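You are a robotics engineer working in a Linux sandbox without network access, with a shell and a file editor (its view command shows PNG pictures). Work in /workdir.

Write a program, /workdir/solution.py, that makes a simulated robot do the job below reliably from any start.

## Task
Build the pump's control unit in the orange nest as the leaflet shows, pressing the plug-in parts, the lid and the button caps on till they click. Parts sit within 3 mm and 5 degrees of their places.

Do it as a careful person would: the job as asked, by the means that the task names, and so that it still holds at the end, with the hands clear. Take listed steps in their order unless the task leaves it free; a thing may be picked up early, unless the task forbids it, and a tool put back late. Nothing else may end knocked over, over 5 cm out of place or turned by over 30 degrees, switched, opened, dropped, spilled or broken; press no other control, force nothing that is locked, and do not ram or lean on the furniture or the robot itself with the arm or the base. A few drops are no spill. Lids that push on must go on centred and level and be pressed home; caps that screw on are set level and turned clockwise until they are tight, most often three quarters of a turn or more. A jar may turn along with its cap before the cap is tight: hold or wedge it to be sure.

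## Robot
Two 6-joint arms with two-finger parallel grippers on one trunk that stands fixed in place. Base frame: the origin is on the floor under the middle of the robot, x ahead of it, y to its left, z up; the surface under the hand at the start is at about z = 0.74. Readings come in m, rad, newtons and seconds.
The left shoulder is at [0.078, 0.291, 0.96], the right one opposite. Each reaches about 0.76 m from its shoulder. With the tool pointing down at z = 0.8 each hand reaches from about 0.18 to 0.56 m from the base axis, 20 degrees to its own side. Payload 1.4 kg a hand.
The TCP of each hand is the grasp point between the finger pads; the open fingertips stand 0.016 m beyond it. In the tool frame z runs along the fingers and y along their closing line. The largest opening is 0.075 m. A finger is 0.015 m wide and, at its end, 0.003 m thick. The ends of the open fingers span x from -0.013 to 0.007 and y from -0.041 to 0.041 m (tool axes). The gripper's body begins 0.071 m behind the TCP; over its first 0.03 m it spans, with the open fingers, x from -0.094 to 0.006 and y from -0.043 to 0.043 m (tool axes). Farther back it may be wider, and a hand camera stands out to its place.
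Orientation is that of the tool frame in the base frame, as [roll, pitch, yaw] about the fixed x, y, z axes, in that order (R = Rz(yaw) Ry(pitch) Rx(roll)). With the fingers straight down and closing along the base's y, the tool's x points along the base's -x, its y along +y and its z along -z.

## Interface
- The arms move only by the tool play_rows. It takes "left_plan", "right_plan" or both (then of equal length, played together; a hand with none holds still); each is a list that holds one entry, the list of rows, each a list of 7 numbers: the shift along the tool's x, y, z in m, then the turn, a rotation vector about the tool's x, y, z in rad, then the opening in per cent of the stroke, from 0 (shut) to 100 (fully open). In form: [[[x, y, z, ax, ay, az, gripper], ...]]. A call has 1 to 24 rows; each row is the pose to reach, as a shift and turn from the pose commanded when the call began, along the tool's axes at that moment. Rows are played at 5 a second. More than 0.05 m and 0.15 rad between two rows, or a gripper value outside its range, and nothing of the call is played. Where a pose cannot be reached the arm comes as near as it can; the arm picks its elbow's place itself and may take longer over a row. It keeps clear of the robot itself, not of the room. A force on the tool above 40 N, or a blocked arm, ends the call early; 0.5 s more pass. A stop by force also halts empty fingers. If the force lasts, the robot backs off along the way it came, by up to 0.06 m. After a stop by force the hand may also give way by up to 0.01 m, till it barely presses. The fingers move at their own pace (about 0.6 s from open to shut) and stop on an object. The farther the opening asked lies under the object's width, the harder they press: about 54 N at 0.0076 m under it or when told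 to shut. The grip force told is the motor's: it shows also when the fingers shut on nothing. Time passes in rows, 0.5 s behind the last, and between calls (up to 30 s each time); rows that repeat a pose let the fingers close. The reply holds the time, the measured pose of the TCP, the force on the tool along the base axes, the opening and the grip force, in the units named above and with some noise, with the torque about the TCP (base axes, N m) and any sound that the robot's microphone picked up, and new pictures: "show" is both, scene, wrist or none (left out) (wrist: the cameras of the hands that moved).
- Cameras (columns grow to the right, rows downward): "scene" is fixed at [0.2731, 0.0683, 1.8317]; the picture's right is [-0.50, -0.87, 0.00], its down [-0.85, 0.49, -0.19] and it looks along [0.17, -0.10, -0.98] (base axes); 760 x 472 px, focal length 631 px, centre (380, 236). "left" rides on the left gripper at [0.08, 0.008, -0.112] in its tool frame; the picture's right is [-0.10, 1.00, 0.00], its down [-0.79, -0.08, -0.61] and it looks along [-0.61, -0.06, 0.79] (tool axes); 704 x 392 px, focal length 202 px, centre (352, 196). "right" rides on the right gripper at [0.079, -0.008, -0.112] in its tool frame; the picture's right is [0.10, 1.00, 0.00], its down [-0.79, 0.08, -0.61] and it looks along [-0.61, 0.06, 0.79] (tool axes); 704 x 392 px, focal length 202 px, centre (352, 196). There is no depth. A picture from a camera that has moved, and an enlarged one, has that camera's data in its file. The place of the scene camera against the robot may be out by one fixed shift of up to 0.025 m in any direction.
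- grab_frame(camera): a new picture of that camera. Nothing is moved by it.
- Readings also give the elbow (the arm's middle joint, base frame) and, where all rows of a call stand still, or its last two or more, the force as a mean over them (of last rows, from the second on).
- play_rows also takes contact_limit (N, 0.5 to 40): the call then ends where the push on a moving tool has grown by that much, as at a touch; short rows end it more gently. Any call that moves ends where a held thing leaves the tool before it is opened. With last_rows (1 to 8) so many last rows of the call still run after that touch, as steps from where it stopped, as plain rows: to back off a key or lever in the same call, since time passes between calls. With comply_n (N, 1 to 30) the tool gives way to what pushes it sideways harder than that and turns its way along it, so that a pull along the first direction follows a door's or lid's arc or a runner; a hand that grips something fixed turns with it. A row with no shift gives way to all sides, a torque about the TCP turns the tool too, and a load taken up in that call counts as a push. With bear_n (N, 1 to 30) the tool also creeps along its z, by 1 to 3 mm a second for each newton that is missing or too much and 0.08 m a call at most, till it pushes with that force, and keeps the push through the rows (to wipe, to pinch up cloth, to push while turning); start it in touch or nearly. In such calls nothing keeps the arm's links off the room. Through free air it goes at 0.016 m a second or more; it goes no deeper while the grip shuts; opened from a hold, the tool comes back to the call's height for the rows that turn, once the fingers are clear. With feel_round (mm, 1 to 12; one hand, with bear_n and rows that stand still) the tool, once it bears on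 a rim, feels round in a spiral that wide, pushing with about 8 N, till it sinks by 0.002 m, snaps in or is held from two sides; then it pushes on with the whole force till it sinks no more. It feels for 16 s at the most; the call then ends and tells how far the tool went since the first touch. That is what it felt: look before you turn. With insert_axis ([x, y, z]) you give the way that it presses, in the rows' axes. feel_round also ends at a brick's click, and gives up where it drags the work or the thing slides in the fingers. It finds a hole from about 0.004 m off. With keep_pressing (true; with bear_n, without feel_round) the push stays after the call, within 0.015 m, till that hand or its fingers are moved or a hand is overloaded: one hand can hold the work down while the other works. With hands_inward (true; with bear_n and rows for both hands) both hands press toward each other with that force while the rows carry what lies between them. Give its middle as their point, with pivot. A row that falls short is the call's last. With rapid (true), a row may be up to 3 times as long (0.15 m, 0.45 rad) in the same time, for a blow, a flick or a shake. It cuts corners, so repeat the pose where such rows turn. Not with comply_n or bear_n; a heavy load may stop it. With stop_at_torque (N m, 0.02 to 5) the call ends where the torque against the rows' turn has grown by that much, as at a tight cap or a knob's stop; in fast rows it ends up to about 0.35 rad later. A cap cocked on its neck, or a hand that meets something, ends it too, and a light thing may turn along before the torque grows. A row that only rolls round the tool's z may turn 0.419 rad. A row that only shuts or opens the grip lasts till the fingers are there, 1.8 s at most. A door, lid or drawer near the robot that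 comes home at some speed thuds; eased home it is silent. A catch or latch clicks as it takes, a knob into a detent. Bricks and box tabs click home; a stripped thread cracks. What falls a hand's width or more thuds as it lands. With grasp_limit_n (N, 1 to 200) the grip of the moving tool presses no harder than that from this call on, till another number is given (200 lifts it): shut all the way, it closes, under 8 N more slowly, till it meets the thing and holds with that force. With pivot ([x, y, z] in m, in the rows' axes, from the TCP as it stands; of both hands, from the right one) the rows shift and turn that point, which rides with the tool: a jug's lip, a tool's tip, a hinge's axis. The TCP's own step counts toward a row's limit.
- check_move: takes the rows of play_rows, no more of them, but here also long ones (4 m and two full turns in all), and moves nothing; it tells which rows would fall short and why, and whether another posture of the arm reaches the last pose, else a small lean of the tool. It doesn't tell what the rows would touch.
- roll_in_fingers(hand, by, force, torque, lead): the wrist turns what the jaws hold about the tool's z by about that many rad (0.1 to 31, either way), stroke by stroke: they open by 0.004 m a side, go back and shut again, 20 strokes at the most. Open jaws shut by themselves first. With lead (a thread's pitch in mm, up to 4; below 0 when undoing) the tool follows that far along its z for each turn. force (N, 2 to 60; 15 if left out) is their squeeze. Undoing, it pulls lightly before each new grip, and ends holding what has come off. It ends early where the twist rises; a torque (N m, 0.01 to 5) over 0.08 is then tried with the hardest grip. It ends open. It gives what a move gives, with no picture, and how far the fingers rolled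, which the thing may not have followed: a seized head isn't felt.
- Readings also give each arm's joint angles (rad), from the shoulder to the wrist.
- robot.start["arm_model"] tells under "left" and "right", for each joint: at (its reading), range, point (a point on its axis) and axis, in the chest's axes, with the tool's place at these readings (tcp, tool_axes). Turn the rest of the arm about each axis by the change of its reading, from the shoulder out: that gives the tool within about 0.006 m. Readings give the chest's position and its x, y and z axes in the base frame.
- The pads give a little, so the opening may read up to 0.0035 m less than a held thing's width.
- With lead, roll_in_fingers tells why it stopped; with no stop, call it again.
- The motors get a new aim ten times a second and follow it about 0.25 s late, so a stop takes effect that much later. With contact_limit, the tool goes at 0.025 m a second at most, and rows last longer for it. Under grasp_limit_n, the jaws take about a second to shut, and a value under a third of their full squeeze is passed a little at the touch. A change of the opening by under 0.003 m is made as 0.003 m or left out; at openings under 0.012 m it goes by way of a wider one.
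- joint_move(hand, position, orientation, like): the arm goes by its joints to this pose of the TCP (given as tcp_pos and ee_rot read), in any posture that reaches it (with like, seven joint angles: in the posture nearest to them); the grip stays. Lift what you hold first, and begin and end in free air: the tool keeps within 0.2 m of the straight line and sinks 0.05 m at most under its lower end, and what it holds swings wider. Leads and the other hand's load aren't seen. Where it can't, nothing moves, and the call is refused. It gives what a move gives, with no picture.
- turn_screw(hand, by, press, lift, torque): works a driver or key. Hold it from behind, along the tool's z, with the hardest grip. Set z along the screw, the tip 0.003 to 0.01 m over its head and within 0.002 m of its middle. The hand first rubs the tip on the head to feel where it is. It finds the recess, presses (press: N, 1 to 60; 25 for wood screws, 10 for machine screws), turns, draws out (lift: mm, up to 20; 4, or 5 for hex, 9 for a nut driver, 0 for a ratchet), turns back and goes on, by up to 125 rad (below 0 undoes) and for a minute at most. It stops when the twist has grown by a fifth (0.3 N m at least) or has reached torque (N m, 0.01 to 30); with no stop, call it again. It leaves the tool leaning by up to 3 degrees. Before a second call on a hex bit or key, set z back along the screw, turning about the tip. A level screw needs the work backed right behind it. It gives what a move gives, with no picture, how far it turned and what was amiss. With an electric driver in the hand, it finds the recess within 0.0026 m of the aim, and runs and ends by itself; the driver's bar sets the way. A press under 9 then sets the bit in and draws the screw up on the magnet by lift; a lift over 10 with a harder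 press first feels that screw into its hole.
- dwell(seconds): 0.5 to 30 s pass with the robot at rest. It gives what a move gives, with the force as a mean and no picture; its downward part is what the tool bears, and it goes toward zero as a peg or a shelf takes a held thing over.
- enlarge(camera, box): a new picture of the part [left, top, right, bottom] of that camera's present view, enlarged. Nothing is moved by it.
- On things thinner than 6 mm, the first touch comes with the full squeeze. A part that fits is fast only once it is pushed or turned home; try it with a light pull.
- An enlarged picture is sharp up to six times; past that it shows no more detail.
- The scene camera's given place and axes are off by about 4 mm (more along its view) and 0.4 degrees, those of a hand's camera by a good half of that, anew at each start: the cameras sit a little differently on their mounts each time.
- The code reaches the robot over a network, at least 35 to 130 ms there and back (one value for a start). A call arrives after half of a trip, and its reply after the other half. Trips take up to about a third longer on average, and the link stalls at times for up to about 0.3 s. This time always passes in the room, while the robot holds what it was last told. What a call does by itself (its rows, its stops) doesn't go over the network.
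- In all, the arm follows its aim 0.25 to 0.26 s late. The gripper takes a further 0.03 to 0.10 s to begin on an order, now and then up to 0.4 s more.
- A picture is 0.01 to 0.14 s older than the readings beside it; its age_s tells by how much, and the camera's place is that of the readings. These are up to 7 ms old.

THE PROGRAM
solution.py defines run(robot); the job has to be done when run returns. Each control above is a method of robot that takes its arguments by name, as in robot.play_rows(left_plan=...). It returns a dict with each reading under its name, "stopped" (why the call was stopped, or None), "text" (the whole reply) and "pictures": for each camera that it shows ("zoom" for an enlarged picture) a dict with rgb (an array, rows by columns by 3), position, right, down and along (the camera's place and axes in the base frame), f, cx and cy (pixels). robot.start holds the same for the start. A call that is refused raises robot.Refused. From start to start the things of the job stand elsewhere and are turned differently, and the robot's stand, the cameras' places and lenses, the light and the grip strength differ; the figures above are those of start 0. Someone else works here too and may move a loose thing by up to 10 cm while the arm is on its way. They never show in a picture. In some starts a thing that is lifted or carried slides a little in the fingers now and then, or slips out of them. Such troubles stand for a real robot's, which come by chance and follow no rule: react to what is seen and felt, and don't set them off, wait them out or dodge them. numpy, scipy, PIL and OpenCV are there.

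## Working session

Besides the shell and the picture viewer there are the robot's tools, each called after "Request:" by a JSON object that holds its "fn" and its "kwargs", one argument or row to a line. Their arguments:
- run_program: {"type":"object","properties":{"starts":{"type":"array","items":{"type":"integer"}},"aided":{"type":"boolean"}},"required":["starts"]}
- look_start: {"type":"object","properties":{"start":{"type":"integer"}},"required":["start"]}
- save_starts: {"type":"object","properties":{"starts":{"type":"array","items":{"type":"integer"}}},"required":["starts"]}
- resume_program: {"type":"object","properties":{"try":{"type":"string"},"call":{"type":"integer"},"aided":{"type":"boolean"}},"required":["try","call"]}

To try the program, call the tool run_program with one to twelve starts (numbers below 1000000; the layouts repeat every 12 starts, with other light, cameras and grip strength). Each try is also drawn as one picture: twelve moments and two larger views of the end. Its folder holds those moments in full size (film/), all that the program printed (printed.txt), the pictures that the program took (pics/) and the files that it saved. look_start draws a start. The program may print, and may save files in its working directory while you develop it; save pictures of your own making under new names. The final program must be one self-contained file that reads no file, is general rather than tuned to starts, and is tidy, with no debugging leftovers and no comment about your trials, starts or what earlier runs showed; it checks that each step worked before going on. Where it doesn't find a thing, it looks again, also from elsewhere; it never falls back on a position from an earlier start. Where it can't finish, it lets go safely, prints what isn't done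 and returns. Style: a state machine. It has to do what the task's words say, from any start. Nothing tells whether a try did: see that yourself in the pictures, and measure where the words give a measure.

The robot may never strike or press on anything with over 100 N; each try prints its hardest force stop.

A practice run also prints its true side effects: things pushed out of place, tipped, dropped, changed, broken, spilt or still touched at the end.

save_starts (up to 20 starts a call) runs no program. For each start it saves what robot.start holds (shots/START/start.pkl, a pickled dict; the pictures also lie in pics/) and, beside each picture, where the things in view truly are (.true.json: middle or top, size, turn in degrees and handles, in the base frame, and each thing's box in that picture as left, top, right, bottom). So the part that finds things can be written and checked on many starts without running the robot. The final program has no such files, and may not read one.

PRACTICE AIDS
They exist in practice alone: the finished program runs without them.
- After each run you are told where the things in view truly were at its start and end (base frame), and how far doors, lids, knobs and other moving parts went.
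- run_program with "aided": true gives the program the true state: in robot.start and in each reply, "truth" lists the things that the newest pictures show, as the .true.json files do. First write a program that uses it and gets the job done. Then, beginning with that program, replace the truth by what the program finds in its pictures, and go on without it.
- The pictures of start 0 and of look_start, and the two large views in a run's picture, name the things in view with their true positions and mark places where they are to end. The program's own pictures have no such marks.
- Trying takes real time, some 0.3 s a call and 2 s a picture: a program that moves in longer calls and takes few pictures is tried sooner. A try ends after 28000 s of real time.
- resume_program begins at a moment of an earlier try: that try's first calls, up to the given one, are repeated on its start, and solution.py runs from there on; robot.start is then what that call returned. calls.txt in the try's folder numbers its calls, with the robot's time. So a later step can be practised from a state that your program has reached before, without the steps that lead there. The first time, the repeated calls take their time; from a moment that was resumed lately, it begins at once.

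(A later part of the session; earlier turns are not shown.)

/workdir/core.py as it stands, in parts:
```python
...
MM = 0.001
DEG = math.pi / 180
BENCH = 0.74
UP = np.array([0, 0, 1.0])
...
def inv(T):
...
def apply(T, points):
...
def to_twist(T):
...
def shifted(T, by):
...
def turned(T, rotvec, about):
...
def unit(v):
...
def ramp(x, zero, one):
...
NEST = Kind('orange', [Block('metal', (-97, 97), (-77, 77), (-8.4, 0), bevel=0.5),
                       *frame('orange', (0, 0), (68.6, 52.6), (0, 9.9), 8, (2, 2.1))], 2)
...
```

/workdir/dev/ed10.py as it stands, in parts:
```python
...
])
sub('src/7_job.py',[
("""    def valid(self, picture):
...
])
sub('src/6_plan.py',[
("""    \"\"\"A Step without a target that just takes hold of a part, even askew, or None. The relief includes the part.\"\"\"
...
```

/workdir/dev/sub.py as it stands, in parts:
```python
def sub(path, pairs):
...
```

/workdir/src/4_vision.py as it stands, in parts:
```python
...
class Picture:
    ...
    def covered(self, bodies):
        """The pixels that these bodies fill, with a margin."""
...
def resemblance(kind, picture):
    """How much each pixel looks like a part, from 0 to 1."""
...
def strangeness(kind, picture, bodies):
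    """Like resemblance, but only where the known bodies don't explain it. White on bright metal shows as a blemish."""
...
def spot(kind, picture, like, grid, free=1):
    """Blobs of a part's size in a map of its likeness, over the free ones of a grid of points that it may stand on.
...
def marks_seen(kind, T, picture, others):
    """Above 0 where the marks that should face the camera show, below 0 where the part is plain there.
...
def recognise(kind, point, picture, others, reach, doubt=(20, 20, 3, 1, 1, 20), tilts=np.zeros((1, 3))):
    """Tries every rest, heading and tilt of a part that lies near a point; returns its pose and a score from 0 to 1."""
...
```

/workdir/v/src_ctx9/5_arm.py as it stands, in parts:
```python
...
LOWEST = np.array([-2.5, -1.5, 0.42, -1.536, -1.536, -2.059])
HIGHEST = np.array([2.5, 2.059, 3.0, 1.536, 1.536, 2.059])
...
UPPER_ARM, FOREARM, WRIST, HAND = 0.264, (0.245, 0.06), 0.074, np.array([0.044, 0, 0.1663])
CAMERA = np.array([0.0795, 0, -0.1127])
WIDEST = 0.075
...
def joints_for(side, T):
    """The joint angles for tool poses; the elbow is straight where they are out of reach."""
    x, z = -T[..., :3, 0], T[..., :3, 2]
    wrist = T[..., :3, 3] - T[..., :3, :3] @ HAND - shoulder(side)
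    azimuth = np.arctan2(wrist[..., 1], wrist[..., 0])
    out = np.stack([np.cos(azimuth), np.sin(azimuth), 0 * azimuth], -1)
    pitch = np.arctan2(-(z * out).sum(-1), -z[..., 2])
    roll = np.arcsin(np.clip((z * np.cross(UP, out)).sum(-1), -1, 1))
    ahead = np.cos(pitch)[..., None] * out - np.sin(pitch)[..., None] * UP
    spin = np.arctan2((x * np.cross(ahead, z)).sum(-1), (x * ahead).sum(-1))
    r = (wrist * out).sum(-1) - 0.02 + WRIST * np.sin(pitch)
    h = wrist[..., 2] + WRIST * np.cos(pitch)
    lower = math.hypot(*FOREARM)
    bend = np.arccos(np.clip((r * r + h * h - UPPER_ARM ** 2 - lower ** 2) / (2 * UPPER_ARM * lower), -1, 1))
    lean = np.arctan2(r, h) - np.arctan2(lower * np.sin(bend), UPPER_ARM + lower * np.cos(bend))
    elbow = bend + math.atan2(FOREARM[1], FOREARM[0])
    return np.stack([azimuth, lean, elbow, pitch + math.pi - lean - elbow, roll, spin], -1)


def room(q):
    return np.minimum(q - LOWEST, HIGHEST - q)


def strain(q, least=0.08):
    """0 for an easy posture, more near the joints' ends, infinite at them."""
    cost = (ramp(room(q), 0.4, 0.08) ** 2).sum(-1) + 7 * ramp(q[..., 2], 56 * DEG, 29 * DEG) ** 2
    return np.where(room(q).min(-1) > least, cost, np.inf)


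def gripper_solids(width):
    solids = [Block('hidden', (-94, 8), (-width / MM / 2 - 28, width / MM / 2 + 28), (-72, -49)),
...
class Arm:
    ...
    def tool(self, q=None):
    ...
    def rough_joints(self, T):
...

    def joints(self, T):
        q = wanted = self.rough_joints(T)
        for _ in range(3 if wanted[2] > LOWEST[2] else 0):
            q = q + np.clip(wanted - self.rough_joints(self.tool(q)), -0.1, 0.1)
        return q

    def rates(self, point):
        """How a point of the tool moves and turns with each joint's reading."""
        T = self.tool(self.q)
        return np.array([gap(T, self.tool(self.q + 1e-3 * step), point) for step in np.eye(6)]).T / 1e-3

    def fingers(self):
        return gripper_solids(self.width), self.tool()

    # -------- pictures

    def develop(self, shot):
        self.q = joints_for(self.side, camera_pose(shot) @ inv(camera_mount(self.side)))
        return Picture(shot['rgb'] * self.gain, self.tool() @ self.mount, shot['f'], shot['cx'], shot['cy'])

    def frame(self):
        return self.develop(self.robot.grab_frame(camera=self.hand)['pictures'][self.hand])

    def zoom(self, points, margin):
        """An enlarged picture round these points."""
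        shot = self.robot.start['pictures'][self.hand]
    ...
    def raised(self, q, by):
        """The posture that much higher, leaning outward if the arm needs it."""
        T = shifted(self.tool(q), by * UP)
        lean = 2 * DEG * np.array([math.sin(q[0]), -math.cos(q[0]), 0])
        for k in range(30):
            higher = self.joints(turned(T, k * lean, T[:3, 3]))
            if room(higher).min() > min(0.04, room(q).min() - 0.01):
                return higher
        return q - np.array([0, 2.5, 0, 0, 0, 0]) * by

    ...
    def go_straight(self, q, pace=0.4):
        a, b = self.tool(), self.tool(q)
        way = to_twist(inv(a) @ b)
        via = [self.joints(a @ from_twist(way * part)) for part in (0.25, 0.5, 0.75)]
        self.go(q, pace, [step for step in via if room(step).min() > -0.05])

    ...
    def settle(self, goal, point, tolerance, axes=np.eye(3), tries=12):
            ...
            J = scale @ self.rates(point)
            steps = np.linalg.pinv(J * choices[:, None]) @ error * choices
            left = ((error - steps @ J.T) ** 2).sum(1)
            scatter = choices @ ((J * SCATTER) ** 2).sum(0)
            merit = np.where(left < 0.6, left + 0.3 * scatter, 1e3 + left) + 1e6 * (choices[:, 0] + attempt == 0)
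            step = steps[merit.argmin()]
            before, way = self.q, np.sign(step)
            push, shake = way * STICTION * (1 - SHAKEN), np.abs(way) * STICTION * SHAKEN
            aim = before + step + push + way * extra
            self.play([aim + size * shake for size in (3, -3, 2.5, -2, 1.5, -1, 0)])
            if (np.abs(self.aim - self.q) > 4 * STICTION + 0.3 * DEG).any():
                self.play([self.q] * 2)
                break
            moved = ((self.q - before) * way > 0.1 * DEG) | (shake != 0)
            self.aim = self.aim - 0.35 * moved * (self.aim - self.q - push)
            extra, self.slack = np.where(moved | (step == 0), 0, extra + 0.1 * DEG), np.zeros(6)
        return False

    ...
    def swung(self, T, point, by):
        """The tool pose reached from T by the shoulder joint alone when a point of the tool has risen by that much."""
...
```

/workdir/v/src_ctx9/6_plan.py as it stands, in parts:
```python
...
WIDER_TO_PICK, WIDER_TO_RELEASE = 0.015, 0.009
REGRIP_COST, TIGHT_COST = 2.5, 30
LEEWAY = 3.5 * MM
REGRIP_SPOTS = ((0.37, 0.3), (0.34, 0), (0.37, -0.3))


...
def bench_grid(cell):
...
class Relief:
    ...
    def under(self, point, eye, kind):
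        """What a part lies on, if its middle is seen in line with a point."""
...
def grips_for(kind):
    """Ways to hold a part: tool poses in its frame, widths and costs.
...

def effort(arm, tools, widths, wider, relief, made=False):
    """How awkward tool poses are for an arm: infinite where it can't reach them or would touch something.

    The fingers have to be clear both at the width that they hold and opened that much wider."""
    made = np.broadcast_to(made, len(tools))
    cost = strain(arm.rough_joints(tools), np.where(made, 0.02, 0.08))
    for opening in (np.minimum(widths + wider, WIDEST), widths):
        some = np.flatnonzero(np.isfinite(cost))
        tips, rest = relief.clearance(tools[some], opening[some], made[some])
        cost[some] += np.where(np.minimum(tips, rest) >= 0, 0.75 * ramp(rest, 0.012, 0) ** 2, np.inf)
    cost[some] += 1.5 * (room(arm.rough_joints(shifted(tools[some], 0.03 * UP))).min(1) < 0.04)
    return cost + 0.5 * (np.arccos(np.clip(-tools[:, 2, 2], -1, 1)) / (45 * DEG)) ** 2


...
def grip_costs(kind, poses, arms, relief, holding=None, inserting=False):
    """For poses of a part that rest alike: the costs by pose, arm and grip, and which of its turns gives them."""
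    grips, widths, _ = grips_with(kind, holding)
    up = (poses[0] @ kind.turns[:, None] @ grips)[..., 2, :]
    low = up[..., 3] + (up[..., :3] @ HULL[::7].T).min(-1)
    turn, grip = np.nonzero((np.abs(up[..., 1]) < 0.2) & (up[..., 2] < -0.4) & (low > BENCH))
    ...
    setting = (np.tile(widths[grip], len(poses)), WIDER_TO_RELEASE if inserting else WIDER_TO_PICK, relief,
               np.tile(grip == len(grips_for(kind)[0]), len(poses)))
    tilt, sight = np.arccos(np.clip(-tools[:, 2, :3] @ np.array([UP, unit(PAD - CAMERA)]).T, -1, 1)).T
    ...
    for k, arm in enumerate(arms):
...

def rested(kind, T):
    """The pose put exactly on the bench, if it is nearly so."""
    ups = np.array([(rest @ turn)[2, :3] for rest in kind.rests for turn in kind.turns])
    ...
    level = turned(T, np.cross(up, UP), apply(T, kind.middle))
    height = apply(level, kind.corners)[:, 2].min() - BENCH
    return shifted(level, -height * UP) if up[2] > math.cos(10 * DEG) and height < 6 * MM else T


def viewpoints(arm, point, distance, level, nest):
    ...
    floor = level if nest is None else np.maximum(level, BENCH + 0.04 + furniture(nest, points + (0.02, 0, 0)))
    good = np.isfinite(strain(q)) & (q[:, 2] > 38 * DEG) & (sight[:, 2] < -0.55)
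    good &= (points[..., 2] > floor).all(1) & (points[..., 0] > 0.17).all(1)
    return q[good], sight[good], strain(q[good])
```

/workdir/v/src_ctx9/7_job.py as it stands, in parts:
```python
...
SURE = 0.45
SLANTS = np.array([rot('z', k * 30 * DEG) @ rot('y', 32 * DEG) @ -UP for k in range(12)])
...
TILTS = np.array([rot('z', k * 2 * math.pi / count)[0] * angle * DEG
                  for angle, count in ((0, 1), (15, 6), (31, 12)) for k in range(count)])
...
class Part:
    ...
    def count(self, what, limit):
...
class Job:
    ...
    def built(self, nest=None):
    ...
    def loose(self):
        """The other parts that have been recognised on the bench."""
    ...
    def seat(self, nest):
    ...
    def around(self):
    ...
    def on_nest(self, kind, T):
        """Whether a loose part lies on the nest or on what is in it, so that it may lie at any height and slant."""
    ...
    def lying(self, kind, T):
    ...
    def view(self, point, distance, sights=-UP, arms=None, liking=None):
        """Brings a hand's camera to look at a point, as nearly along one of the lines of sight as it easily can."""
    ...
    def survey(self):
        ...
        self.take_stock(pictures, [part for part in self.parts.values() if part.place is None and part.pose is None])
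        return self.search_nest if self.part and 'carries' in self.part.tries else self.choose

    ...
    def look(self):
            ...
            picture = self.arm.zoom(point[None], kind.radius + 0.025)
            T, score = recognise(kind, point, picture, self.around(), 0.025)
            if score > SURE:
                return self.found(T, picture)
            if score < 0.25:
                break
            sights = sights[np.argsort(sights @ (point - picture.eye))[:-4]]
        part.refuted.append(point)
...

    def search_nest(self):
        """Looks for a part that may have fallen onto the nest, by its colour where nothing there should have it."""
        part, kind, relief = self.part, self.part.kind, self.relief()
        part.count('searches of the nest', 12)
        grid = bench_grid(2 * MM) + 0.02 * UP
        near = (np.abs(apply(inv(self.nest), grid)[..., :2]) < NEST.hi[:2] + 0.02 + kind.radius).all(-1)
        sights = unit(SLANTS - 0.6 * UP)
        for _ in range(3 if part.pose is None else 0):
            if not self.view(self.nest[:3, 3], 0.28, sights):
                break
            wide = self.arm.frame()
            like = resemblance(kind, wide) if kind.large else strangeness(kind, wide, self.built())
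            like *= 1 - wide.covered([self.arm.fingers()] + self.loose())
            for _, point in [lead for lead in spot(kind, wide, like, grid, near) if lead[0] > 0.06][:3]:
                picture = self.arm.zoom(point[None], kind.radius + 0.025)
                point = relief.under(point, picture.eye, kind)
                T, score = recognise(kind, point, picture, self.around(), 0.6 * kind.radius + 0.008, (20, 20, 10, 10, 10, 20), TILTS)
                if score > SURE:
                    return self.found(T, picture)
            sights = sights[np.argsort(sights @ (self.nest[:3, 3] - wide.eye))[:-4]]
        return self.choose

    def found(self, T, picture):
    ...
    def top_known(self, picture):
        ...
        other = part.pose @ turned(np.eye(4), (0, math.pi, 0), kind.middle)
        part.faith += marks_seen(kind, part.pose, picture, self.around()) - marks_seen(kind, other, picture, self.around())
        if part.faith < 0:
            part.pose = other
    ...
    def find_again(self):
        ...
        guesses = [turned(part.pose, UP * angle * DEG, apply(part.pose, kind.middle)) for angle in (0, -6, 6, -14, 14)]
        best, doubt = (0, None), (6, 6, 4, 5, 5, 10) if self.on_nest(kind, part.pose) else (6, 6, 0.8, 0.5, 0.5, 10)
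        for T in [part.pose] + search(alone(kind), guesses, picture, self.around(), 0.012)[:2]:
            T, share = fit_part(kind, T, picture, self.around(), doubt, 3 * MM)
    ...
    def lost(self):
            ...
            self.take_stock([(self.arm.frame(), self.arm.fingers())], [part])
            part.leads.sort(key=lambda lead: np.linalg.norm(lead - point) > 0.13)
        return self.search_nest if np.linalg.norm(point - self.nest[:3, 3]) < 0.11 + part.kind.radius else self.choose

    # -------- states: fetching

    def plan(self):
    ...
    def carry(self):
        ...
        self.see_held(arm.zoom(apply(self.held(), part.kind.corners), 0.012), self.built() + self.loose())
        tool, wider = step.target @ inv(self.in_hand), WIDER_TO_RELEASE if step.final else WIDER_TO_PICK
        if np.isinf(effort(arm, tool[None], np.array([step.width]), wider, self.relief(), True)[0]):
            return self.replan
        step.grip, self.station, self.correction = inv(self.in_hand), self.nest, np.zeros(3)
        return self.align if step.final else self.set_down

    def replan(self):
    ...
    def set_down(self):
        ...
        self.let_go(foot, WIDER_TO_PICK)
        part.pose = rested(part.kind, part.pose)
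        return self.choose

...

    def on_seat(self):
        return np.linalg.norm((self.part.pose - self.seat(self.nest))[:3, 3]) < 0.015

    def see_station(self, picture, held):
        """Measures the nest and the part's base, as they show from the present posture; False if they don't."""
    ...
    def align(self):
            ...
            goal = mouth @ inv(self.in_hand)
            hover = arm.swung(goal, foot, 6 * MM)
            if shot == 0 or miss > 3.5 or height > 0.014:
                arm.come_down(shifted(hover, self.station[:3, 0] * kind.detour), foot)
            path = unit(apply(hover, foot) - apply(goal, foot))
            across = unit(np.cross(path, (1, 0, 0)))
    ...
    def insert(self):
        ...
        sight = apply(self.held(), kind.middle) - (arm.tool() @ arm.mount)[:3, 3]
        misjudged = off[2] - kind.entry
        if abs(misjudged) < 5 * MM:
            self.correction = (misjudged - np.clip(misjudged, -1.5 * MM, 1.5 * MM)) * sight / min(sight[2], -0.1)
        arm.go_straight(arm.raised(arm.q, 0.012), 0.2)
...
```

View /workdir/v/o.png

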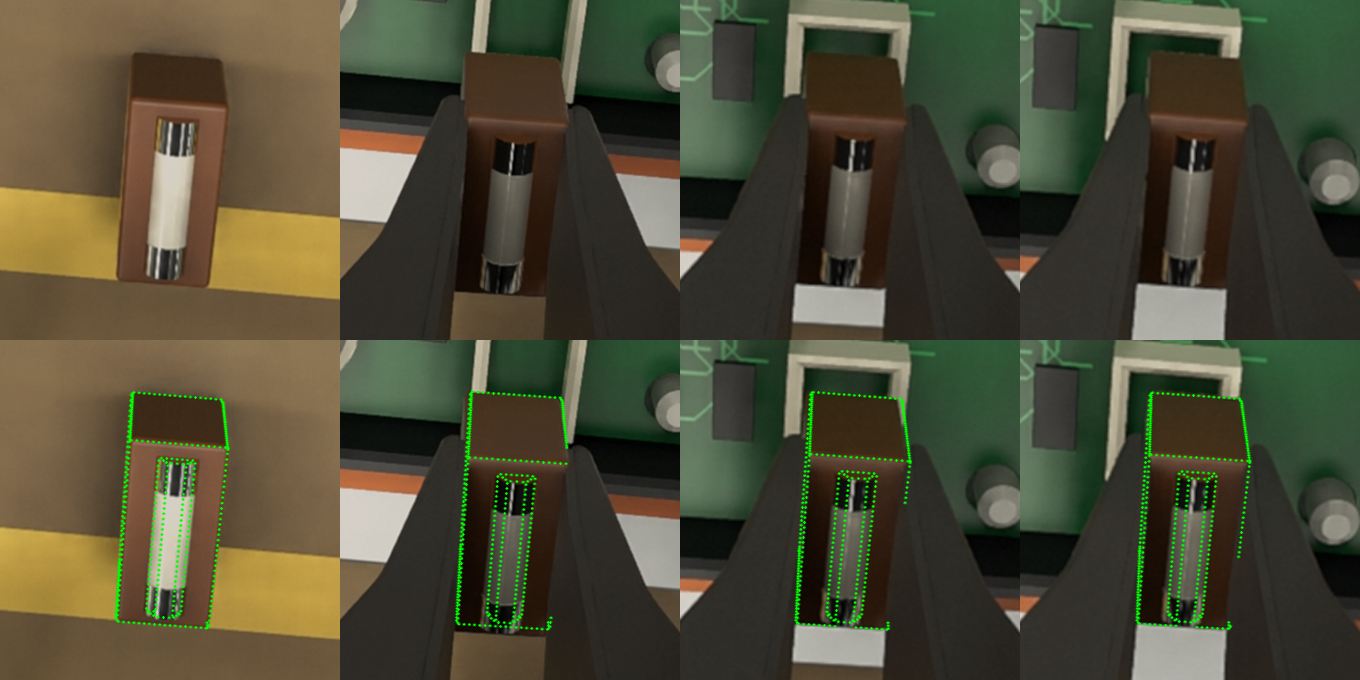

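```bash
cd /workdir && grep -n "room(\|strain(\|LOWEST\|rested(\|lying(\|on_nest(" src/*.py | cut -c1-170; cd dev; cat > e.py <<'E'
from sub import sub
sub('src/5_arm.py',[
('''CAMERA = np.array([0.0795''','''STRAIGHT = math.atan2(FOREARM[1], FOREARM[0])
CAMERA = np.array([0.0795'''),
('elbow = bend + math.atan2(FOREARM[1], FOREARM[0])','elbow = bend + STRAIGHT'),
('''def room(q):
    return np.minimum(q - LOWEST, HIGHEST - q)


def strain(q, least=0.08):
    """0 for an easy posture, more near the joints' ends, infinite at them."""
    cost = (ramp(room(q), 0.4, 0.08) ** 2).sum(-1) + 7 * ramp(q[..., 2], 56 * DEG, 29 * DEG) ** 2
    return np.where(room(q).min(-1) > least, cost, np.inf)


''',''),
('''    def joints(self, T):
        q = wanted = self.rough_joints(T)
        for _ in range(3 if wanted[2] > LOWEST[2] else 0):
            q = q + np.clip(wanted - self.rough_joints(self.tool(q)), -0.1, 0.1)
        return q
''','''    def joints(self, T):
        """The readings for a pose, or for the nearest one that the elbow reaches."""
        wanted = self.rough_joints(T)
        q = self.drawn_in(wanted)
        for _ in range(4):
            step = wanted - self.rough_joints(self.tool(q))
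            q = self.drawn_in(q + step * 0.1 / max(np.abs(step).max(), 0.1))
        return q

    def bend(self, q):
        """How far the elbow may still straighten. The readings' error grows without bounds as it does."""
        return q[..., 2] - max(LOWEST[2], STRAIGHT + math.sqrt(9.4 * np.hypot(*self.shift[:2])))

    def drawn_in(self, q):
        return q + max(-0.03 - self.bend(q), 0) * np.array([0, -0.5, 1, -0.5, 0, 0])

    def room(self, q):
        """How far the nearest joint is from its end."""
        return np.minimum(np.minimum(q - LOWEST, HIGHEST - q).min(-1), self.bend(q))

    def strain(self, q, least=0.08):
        """0 for an easy posture, more near the joints' ends, infinite at them."""
        cost = (ramp(np.minimum(q - LOWEST, HIGHEST - q), 0.4, 0.08) ** 2).sum(-1) + 7 * ramp(self.bend(q), 0.56, 0.08) ** 2
        return np.where(self.room(q) > least, cost, np.inf)
'''),
('if room(higher).min() > min(0.04, room(q).min() - 0.01):','if self.room(higher) > np.clip(self.room(q) - 0.01, -0.02, 0.04):'),
('[step for step in via if room(step).min() > -0.05]','[step for step in via if self.room(step) > -0.05]'),
('aim = before + step + push + way * extra','aim = self.drawn_in(before + step) + push + way * extra'),
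('''            moved = ((self.q - before) * way > 0.1 * DEG) | (shake != 0)
            self.aim = self.aim - 0.35 * moved * (self.aim - self.q - push)
            extra, self.slack = np.where(moved | (step == 0), 0, extra + 0.1 * DEG), np.zeros(6)
''','''            stuck = (push != 0) & ((self.q - before) * way < 0.1 * DEG)
            self.aim = self.aim - np.where(step == 0, 0.5, 0.35) * ~stuck * (self.aim - self.q - push)
            extra, self.slack = stuck * (extra + 0.1 * DEG), np.zeros(6)
'''),
])
sub('src/6_plan.py',[
('LEEWAY = 3.5 * MM\n','LEEWAY = 3.5 * MM\nBEND_TO_INSERT = 16 * DEG\n'),
('def effort(arm, tools, widths, wider, relief, made=False):','def effort(arm, tools, widths, wider, relief, made=False, inserting=False):'),
('''    made = np.broadcast_to(made, len(tools))
    cost = strain(arm.rough_joints(tools), np.where(made, 0.02, 0.08))
''','''    made, q = np.broadcast_to(made, len(tools)), arm.rough_joints(tools)
    cost = arm.strain(q, np.where(made, 0.02, 0.08))
    if inserting:
        cost[arm.bend(q) < BEND_TO_INSERT * np.where(made, 0.75, 1)] = np.inf
'''),
('(room(arm.rough_joints(shifted(tools[some], 0.03 * UP))).min(1) < 0.04)','(arm.room(arm.rough_joints(shifted(tools[some], 0.03 * UP))) < 0.04)'),
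('np.tile(grip == len(grips_for(kind)[0]), len(poses)))','np.tile(grip == len(grips_for(kind)[0]), len(poses)), inserting)'),
('''def rested(kind, T):
    """The pose put exactly on the bench, if it is nearly so."""''','''def rested(kind, T, leeway=6 * MM):
    """The pose put exactly on the bench if no corner has to go far for that, else T itself."""'''),
('''    height = apply(level, kind.corners)[:, 2].min() - BENCH
    return shifted(level, -height * UP) if up[2] > math.cos(10 * DEG) and height < 6 * MM else T
''','''    level = shifted(level, (BENCH - apply(level, kind.corners)[:, 2].min()) * UP)
    return level if (apply(T, kind.corners) - apply(level, kind.corners))[:, 2].max() < leeway and up[2] > 0.95 else T
'''),
("good = np.isfinite(strain(q)) & (q[:, 2] > 38 * DEG) & (sight[:, 2] < -0.55)","good = np.isfinite(arm.strain(q)) & (arm.bend(q) > 12 * DEG) & (sight[:, 2] < -0.55)"),
("return q[good], sight[good], strain(q[good])","return q[good], sight[good], arm.strain(q[good])"),
])
sub('src/7_job.py',[
('''            T, score = recognise(kind, point, picture, self.around(), 0.025)
            if score > SURE:
''','''            T, score = recognise(kind, point, picture, self.around(), 0.025)
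            if score < SURE + 0.1 and 'carries' in part.tries:
                askew = self.recognise_askew(point + kind.middle, picture)
                T, score = askew if askew[1] > score + 0.15 else (T, score)
            if score > SURE:
'''),
('''    def search_nest(self):
        """Looks for a part that may have fallen onto the nest, by its colour where nothing there should have it."""
        part, kind, relief = self.part, self.part.kind, self.relief()
        part.count('searches of the nest', 12)
        grid = bench_grid(2 * MM) + 0.02 * UP
        near = (np.abs(apply(inv(self.nest), grid)[..., :2]) < NEST.hi[:2] + 0.02 + kind.radius).all(-1)
        sights = unit(SLANTS - 0.6 * UP)
        for _ in range(3 if part.pose is None else 0):
            if not self.view(self.nest[:3, 3], 0.28, sights):
                break
            wide = self.arm.frame()
            like = resemblance(kind, wide) if kind.large else strangeness(kind, wide, self.built())
            like *= 1 - wide.covered([self.arm.fingers()] + self.loose())
            for _, point in [lead for lead in spot(kind, wide, like, grid, near) if lead[0] > 0.06][:3]:
                picture = self.arm.zoom(point[None], kind.radius + 0.025)
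                point = relief.under(point, picture.eye, kind)
                T, score = recognise(kind, point, picture, self.around(), 0.6 * kind.radius + 0.008, (20, 20, 10, 10, 10, 20), TILTS)
                if score > SURE:
                    return self.found(T, picture)
            sights = sights[np.argsort(sights @ (self.nest[:3, 3] - wide.eye))[:-4]]
        return self.choose
''','''    def recognise_askew(self, point, picture):
        """Recognises the part where it may lie on other things, at any slant."""
        kind = self.part.kind
        point = self.relief().under(point, picture.eye, kind)
        return recognise(kind, point, picture, self.around(), 0.6 * kind.radius + 0.008, (20, 20, 10, 10, 10, 20), TILTS)

    def search_tops(self):
        """Looks for a part that may have fallen onto the nest or a large part, by its colour where that shouldn't be."""
        part, kind, grid = self.part, self.part.kind, bench_grid(2 * MM) + 0.02 * UP
        part.count('searches', 12)
        tops = [(other.kind, other.pose) for other in self.parts.values()
                if other.place is None and other.pose is not None and other.kind.large and not kind.large]
        for top, place in [(NEST, self.nest)] + (tops if 'surveys' in part.tries else []):
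            near = (np.abs(apply(inv(place), grid) - top.middle) < top.hi - top.middle + 0.02 + kind.radius).all(-1)
            sights, others = unit(SLANTS - 0.6 * UP), [body for body in self.loose() if body[1] is not place]
            for _ in range(3 if part.pose is None else 0):
                if not self.view(place[:3, 3], 0.28, sights):
                    break
                wide = self.arm.frame()
                like = resemblance(kind, wide) if kind.large else strangeness(kind, wide, self.built() + self.loose())
                like *= 1 - wide.covered([self.arm.fingers()] + others)
                for _, point in [lead for lead in spot(kind, wide, like, grid, near) if lead[0] > 0.06][:3]:
                    picture = self.arm.zoom(point[None], kind.radius + 0.025)
                    T, score = self.recognise_askew(point, picture)
                    if score > SURE:
                        return self.found(T, picture)
                sights = sights[np.argsort(sights @ (place[:3, 3] - wide.eye))[:-4]]
        return self.choose
'''),
("return self.search_nest if self.part and 'carries'","return self.search_tops if self.part and 'carries'"),
('''        part.faith += marks_seen(kind, part.pose, picture, self.around()) - marks_seen(kind, other, picture, self.around())
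''','''        news = marks_seen(kind, part.pose, picture, self.around()) - marks_seen(kind, other, picture, self.around())
        part.faith = news + part.faith * (0.6 if news < 0 else 1)
'''),
('''        best, doubt = (0, None), (6, 6, 4, 5, 5, 10) if self.on_nest(kind, part.pose) else (6, 6, 0.8, 0.5, 0.5, 10)
''','''        askew = self.lying(kind, part.pose) is part.pose
        best, doubt = (0, None), (6, 6, 4, 5, 5, 10) if askew else (6, 6, 0.8, 0.5, 0.5, 10)
'''),
('''            part.leads.sort(key=lambda lead: np.linalg.norm(lead - point) > 0.13)
        return self.search_nest if''','''            part.leads.sort(key=lambda lead: np.linalg.norm(lead - point) > 0.13)
            if part.pose is not None:
                part.leads, part.pose = [np.r_[apply(part.pose, part.kind.middle)[:2], BENCH]] + part.leads, None
                return self.look
        return self.search_tops if'''),
('''        tool, wider = step.target @ inv(self.in_hand), WIDER_TO_RELEASE if step.final else WIDER_TO_PICK
        if np.isinf(effort(arm, tool[None], np.array([step.width]), wider, self.relief(), True)[0]):
            return self.replan
        step.grip, self.station, self.correction = inv(self.in_hand), self.nest, np.zeros(3)
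        return self.align if step.final else self.set_down
''','''        targets, wider = ([step.target], WIDER_TO_RELEASE) if step.final else ([step.target, self.eased()], WIDER_TO_PICK)
        costs = effort(arm, targets @ inv(self.in_hand), np.full(len(targets), step.width), wider, self.relief(), True, step.final)
        if np.isinf(costs.min()):
            return self.replan
        step.target, step.grip = targets[np.isfinite(costs).argmax()], inv(self.in_hand)
        self.station, self.correction = self.nest, np.zeros(3)
        return self.align if step.final else self.set_down

    def eased(self):
        """The part's place on the bench, a little askew to make up for how it has swung in the fingers. It rights itself."""
        step, kind = self.step, self.part.kind
        swing = to_twist(step.target @ step.grip @ self.in_hand @ inv(step.target))[3:]
        T = turned(step.target, swing * min(1, 8 * DEG / (np.linalg.norm(swing) + 1e-9)), apply(step.target, kind.middle))
        return shifted(T, (BENCH + MM - apply(T, kind.corners)[:, 2].min()) * UP)
'''),
('part.pose = rested(part.kind, part.pose)\n','part.pose = rested(part.kind, part.pose, 0.03)\n'),
('''    def on_seat(self):
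        return np.linalg.norm((self.part.pose - self.seat(self.nest))[:3, 3]) < 0.015
''','''    def on_seat(self):
        due = next(part for part in self.parts.values() if part.place is None)
        return self.part is due and np.linalg.norm((due.pose - self.seat(self.nest))[:3, 3]) < 0.015
'''),
('''            hover = arm.swung(goal, foot, 6 * MM)
            if shot == 0''','''            hover = arm.swung(goal, foot, 6 * MM)
            if arm.bend(arm.joints(hover)) < 0.4 * BEND_TO_INSERT:
                return self.replan
            if shot == 0'''),
('''        misjudged = off[2] - kind.entry
        if abs(misjudged) < 5 * MM:
''','''        misjudged, on_rim = off[2] - kind.entry, (kind.play + 1.3) * MM < np.hypot(*off[:2]) < 9 * MM
        if abs(misjudged) < (10 if on_rim else 5) * MM:
'''),
])
E
python3 e.py; cd ..; sed -i 's/search_nest/search_tops/' build.sh dev/sum.py dev/c21.py; ./build.sh; cd dev; timeout 300 python3 t7.py | tail -12
```

```text
src/5_arm.py:8:LOWEST = np.array([-2.5, -1.5, 0.42, -1.536, -1.536, -2.059])
src/5_arm.py:81:def room(q):
src/5_arm.py:82:    return np.minimum(q - LOWEST, HIGHEST - q)
src/5_arm.py:85:def strain(q, least=0.08):
src/5_arm.py:87:    cost = (ramp(room(q), 0.4, 0.08) ** 2).sum(-1) + 7 * ramp(q[..., 2], 56 * DEG, 29 * DEG) ** 2
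src/5_arm.py:88:    return np.where(room(q).min(-1) > least, cost, np.inf)
src/5_arm.py:187:        for _ in range(3 if wanted[2] > LOWEST[2] else 0):
src/5_arm.py:231:        ahead = list(np.clip(path, LOWEST - (0, 0, 0.05, 0, 0, 0), HIGHEST))
src/5_arm.py:252:        path = [self.aim, *np.clip(waypoints, LOWEST - (0, 0, 0.05, 0, 0, 0), HIGHEST)]
src/5_arm.py:273:            if room(higher).min() > min(0.04, room(q).min() - 0.01):
src/5_arm.py:296:        self.go(q, pace, [step for step in via if room(step).min() > -0.05])
src/6_plan.py:126:    cost = strain(arm.rough_joints(tools), np.where(made, 0.02, 0.08))
src/6_plan.py:131:    cost[some] += 1.5 * (room(arm.rough_joints(shifted(tools[some], 0.03 * UP))).min(1) < 0.04)
src/6_plan.py:242:def rested(kind, T):
src/6_plan.py:261:    good = np.isfinite(strain(q)) & (q[:, 2] > 38 * DEG) & (sight[:, 2] < -0.55)
src/6_plan.py:263:    return q[good], sight[good], strain(q[good])
src/7_job.py:87:    def on_nest(self, kind, T):
src/7_job.py:91:    def lying(self, kind, T):
src/7_job.py:92:        return T if self.on_nest(kind, T) else rested(kind, T)
src/7_job.py:244:                if score > SURE and not self.on_nest(part.kind, T):
src/7_job.py:245:                    part.pose = rested(part.kind, T)
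src/7_job.py:262:                if turn and (self.on_nest(self.part.kind, self.part.pose) or not self.within_reach(left[:turn], left[turn + 1:])):
src/7_job.py:323:        part.pose, part.refuted, part.vetted, part.faith = self.lying(part.kind, T), [], False, 0.0
src/7_job.py:356:        best, doubt = (0, None), (6, 6, 4, 5, 5, 10) if self.on_nest(kind, part.pose) else (6, 6, 0.8, 0.5, 0.5, 10)
src/7_job.py:382:        self.step = plan_step(part.kind, self.lying(part.kind, part.pose), self.seat(self.nest), self.arms, self.relief())
src/7_job.py:512:        part.pose = rested(part.kind, part.pose)
12 | case: l3>0/e66 | heat: l14 l60>0/e55 | boar: l20 l20>-5/e68 | capa: l20 l20>0/e55 | rela: l22 l22>5/e63 | fuse: r24[50/e38] r24 l12>-5/e50 | disp: r40 l40 l22>-10/e53 | lid: r48 l30>-10/e51 | red : l16>0/e60 | yell: r16 l16>0/e66 | firs: r16 l16>0/e58 | seco: r16>25/e50
13 | case: l3 l3>0/e49 | heat: l60 l60>-5/e66 | boar: l25>15/e55 | capa: l20 l20>-10/e53 | rela: l22 l22>5/e50 | fuse: r19 l24 l24>25/e54 | disp: r40 l22>-15/e48 | lid: r48 l30>-20/e51 | red : l16>0/e63 | yell: l16>0/e58 | firs: r16>25/e58 | seco: l16>-10/e53
14 | case: l3>10/e46 | heat: l60 l60>-5/e56 | boar: l25>20/e45 | capa: r20 r20>-0/e57 | rela: r22 l22>20/e67 | fuse: r24 r12>-10/e54 | disp: r40 r40>30/e59 | lid: r30>-25/e46 | red : r16>25/e54 | yell: r16>20/e49 | firs: r16>-10/e48 | seco: r16>-5/e53
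15 | case: l3>-5/e86 | heat: l60>0/e55 | boar: l20>10/e57 | capa: r20 l20>0/e55 | rela: r22 r22 l13>-5/e82 | fuse: r19 r24 l12>-5/e50 | disp: l40 l22>-10/e53 | lid: r48 l30>-10/e51 | red : l16>0/e60 | yell: r16 l16>0/e66 | firs: r16 l16>0/e58 | seco: r16>25/e51
16 | lid: FETCH r30[23/e56] | case: l3>0/e66 | heat: l14>20/e82 | boar: l25 l20>-5/e68 | capa: l30 l20 l20>0/e55 | rela: r22 r22 l13>-5/e81 | fuse: r24 l12>-5/e50 | disp: l40 l22>-10/e53 | lid: r48 l30>-10/e51 | red : l16>0/e60 | yell: r16 l16>0/e66 | firs: r16 l16>0/e58 | seco: r16[50/e40] l16>0/e55
17 | case: l3>-0/e69 | heat: l60>-5/e47 | boar: l25 l20>-5/e48 | capa: l20 l20>-5/e54 | rela: l24 l22 l13>0/e63 | fuse: l24 l24>25/e58 | disp: r40 r40 l40>20/e46 | lid: r48 l48>25/e58 | red : l16>25/e57 | yell: l16>-5/e54 | firs: l16>-5/e51 | seco: l16>-10/e52
18 | case: r3>10/e58 | heat: l60>30/e52 | boar: l20 r20>-20/e73 | capa: l20 r20>0/e63 | rela: r24 l22 r13>10/e53 | fuse: r24 r12>-5/e59 | disp: r40 r22>-15/e48 | lid: r48>20/e46 | red : r16[35/e45]>35/e59 | yell: r16>-5/e51 | firs: r16>25/e61 | seco: r16>0/e63
19 | lid: FETCH r49[32/e54] | disp: FETCH r50[56/e45] | case: l3>0/e66 | heat: l60>0/e55 | boar: l20>25/e69 | capa: r20 l20>0/e55 | rela: r22 l13>-5/e82 | fuse: l24 l24 l12>-5/e51 | disp: r40 l22>-10/e54 | lid: r48 l30>-10/e51 | red : r16 l16>0/e61 | yell: r16 l16>0/e66 | firs: l16>-10/e58 | seco: l16>0/e56
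20 | disp: FETCH r47[53/e52] | case: l3 l3>-10/e60 | heat: l14>20/e50 | boar: l20 l20>-25/e46 | capa: r30 l20 l20>25/e53 | rela: r22 l13>-10/e55 | fuse: r19 l24 l24>35/e51 | disp: r40 l40>30/e51 | lid: r30 l48>30/e44 | red : r16 l16>-10/e48 | yell: r16>35/e49 | firs: l16>30/e61 | seco: l16>25/e46
21 | seco: FETCH l16[41/e58] | case: l3>10/e84 | heat: l60>0/e65 | boar: l25 l20>-5/e74 | capa: l20 l20>0/e58 | rela: r22 l13>0/e84 | fuse: r19 r24 l12>-5/e60 | disp: r40 r40 l22>-5/e56 | lid: r30 l30>-5/e54 | red : l16>25/e80 | yell: r16[50/e42] l16>0/e65 | firs: r16 l16>0/e70 | seco: l16>0/e63
22 | capa: FETCH l27[47/e53] | case: l3>-10/e52 | heat: l14 l60>0/e54 | boar: l20>-5/e68 | capa: l30 l20 l20>0/e54 | rela: l22 l13>-5/e81 | fuse: l24 l12>-5/e49 | disp: r40 l22>-10/e52 | lid: r48 l30>-10/e50 | red : r16 l16>0/e60 | yell: r16 l16>0/e65 | firs: r16 l16>0/e57 | seco: r16[50/e39] l16>0/e54
23 | case: l3>0/e77 | heat: l60>20/e73 | boar: l25 l20>-5/e74 | capa: r20 l20>0/e58 | rela: r22 l13>0/e84 | fuse: r24 l24 l12>-5/e60 | disp: r40 r40 l22>-5/e56 | lid: r48 l30>-5/e54 | red : l16>0/e70 | yell: r16 l16>0/e65 | firs: r16 l16>0/e70 | seco: l16>-5/e64
```

```bash
cd /workdir && ls && wc -l src/*.py
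```

```text
__pycache__
build.sh
core.py
dev
pics
runs
shots
solution.py
src
start0
v
    81 src/1_geo.py
   161 src/2_solid.py
   142 src/3_parts.py
   346 src/4_vision.py
   384 src/5_arm.py
   266 src/6_plan.py
   752 src/7_job.py
  2132 total
```

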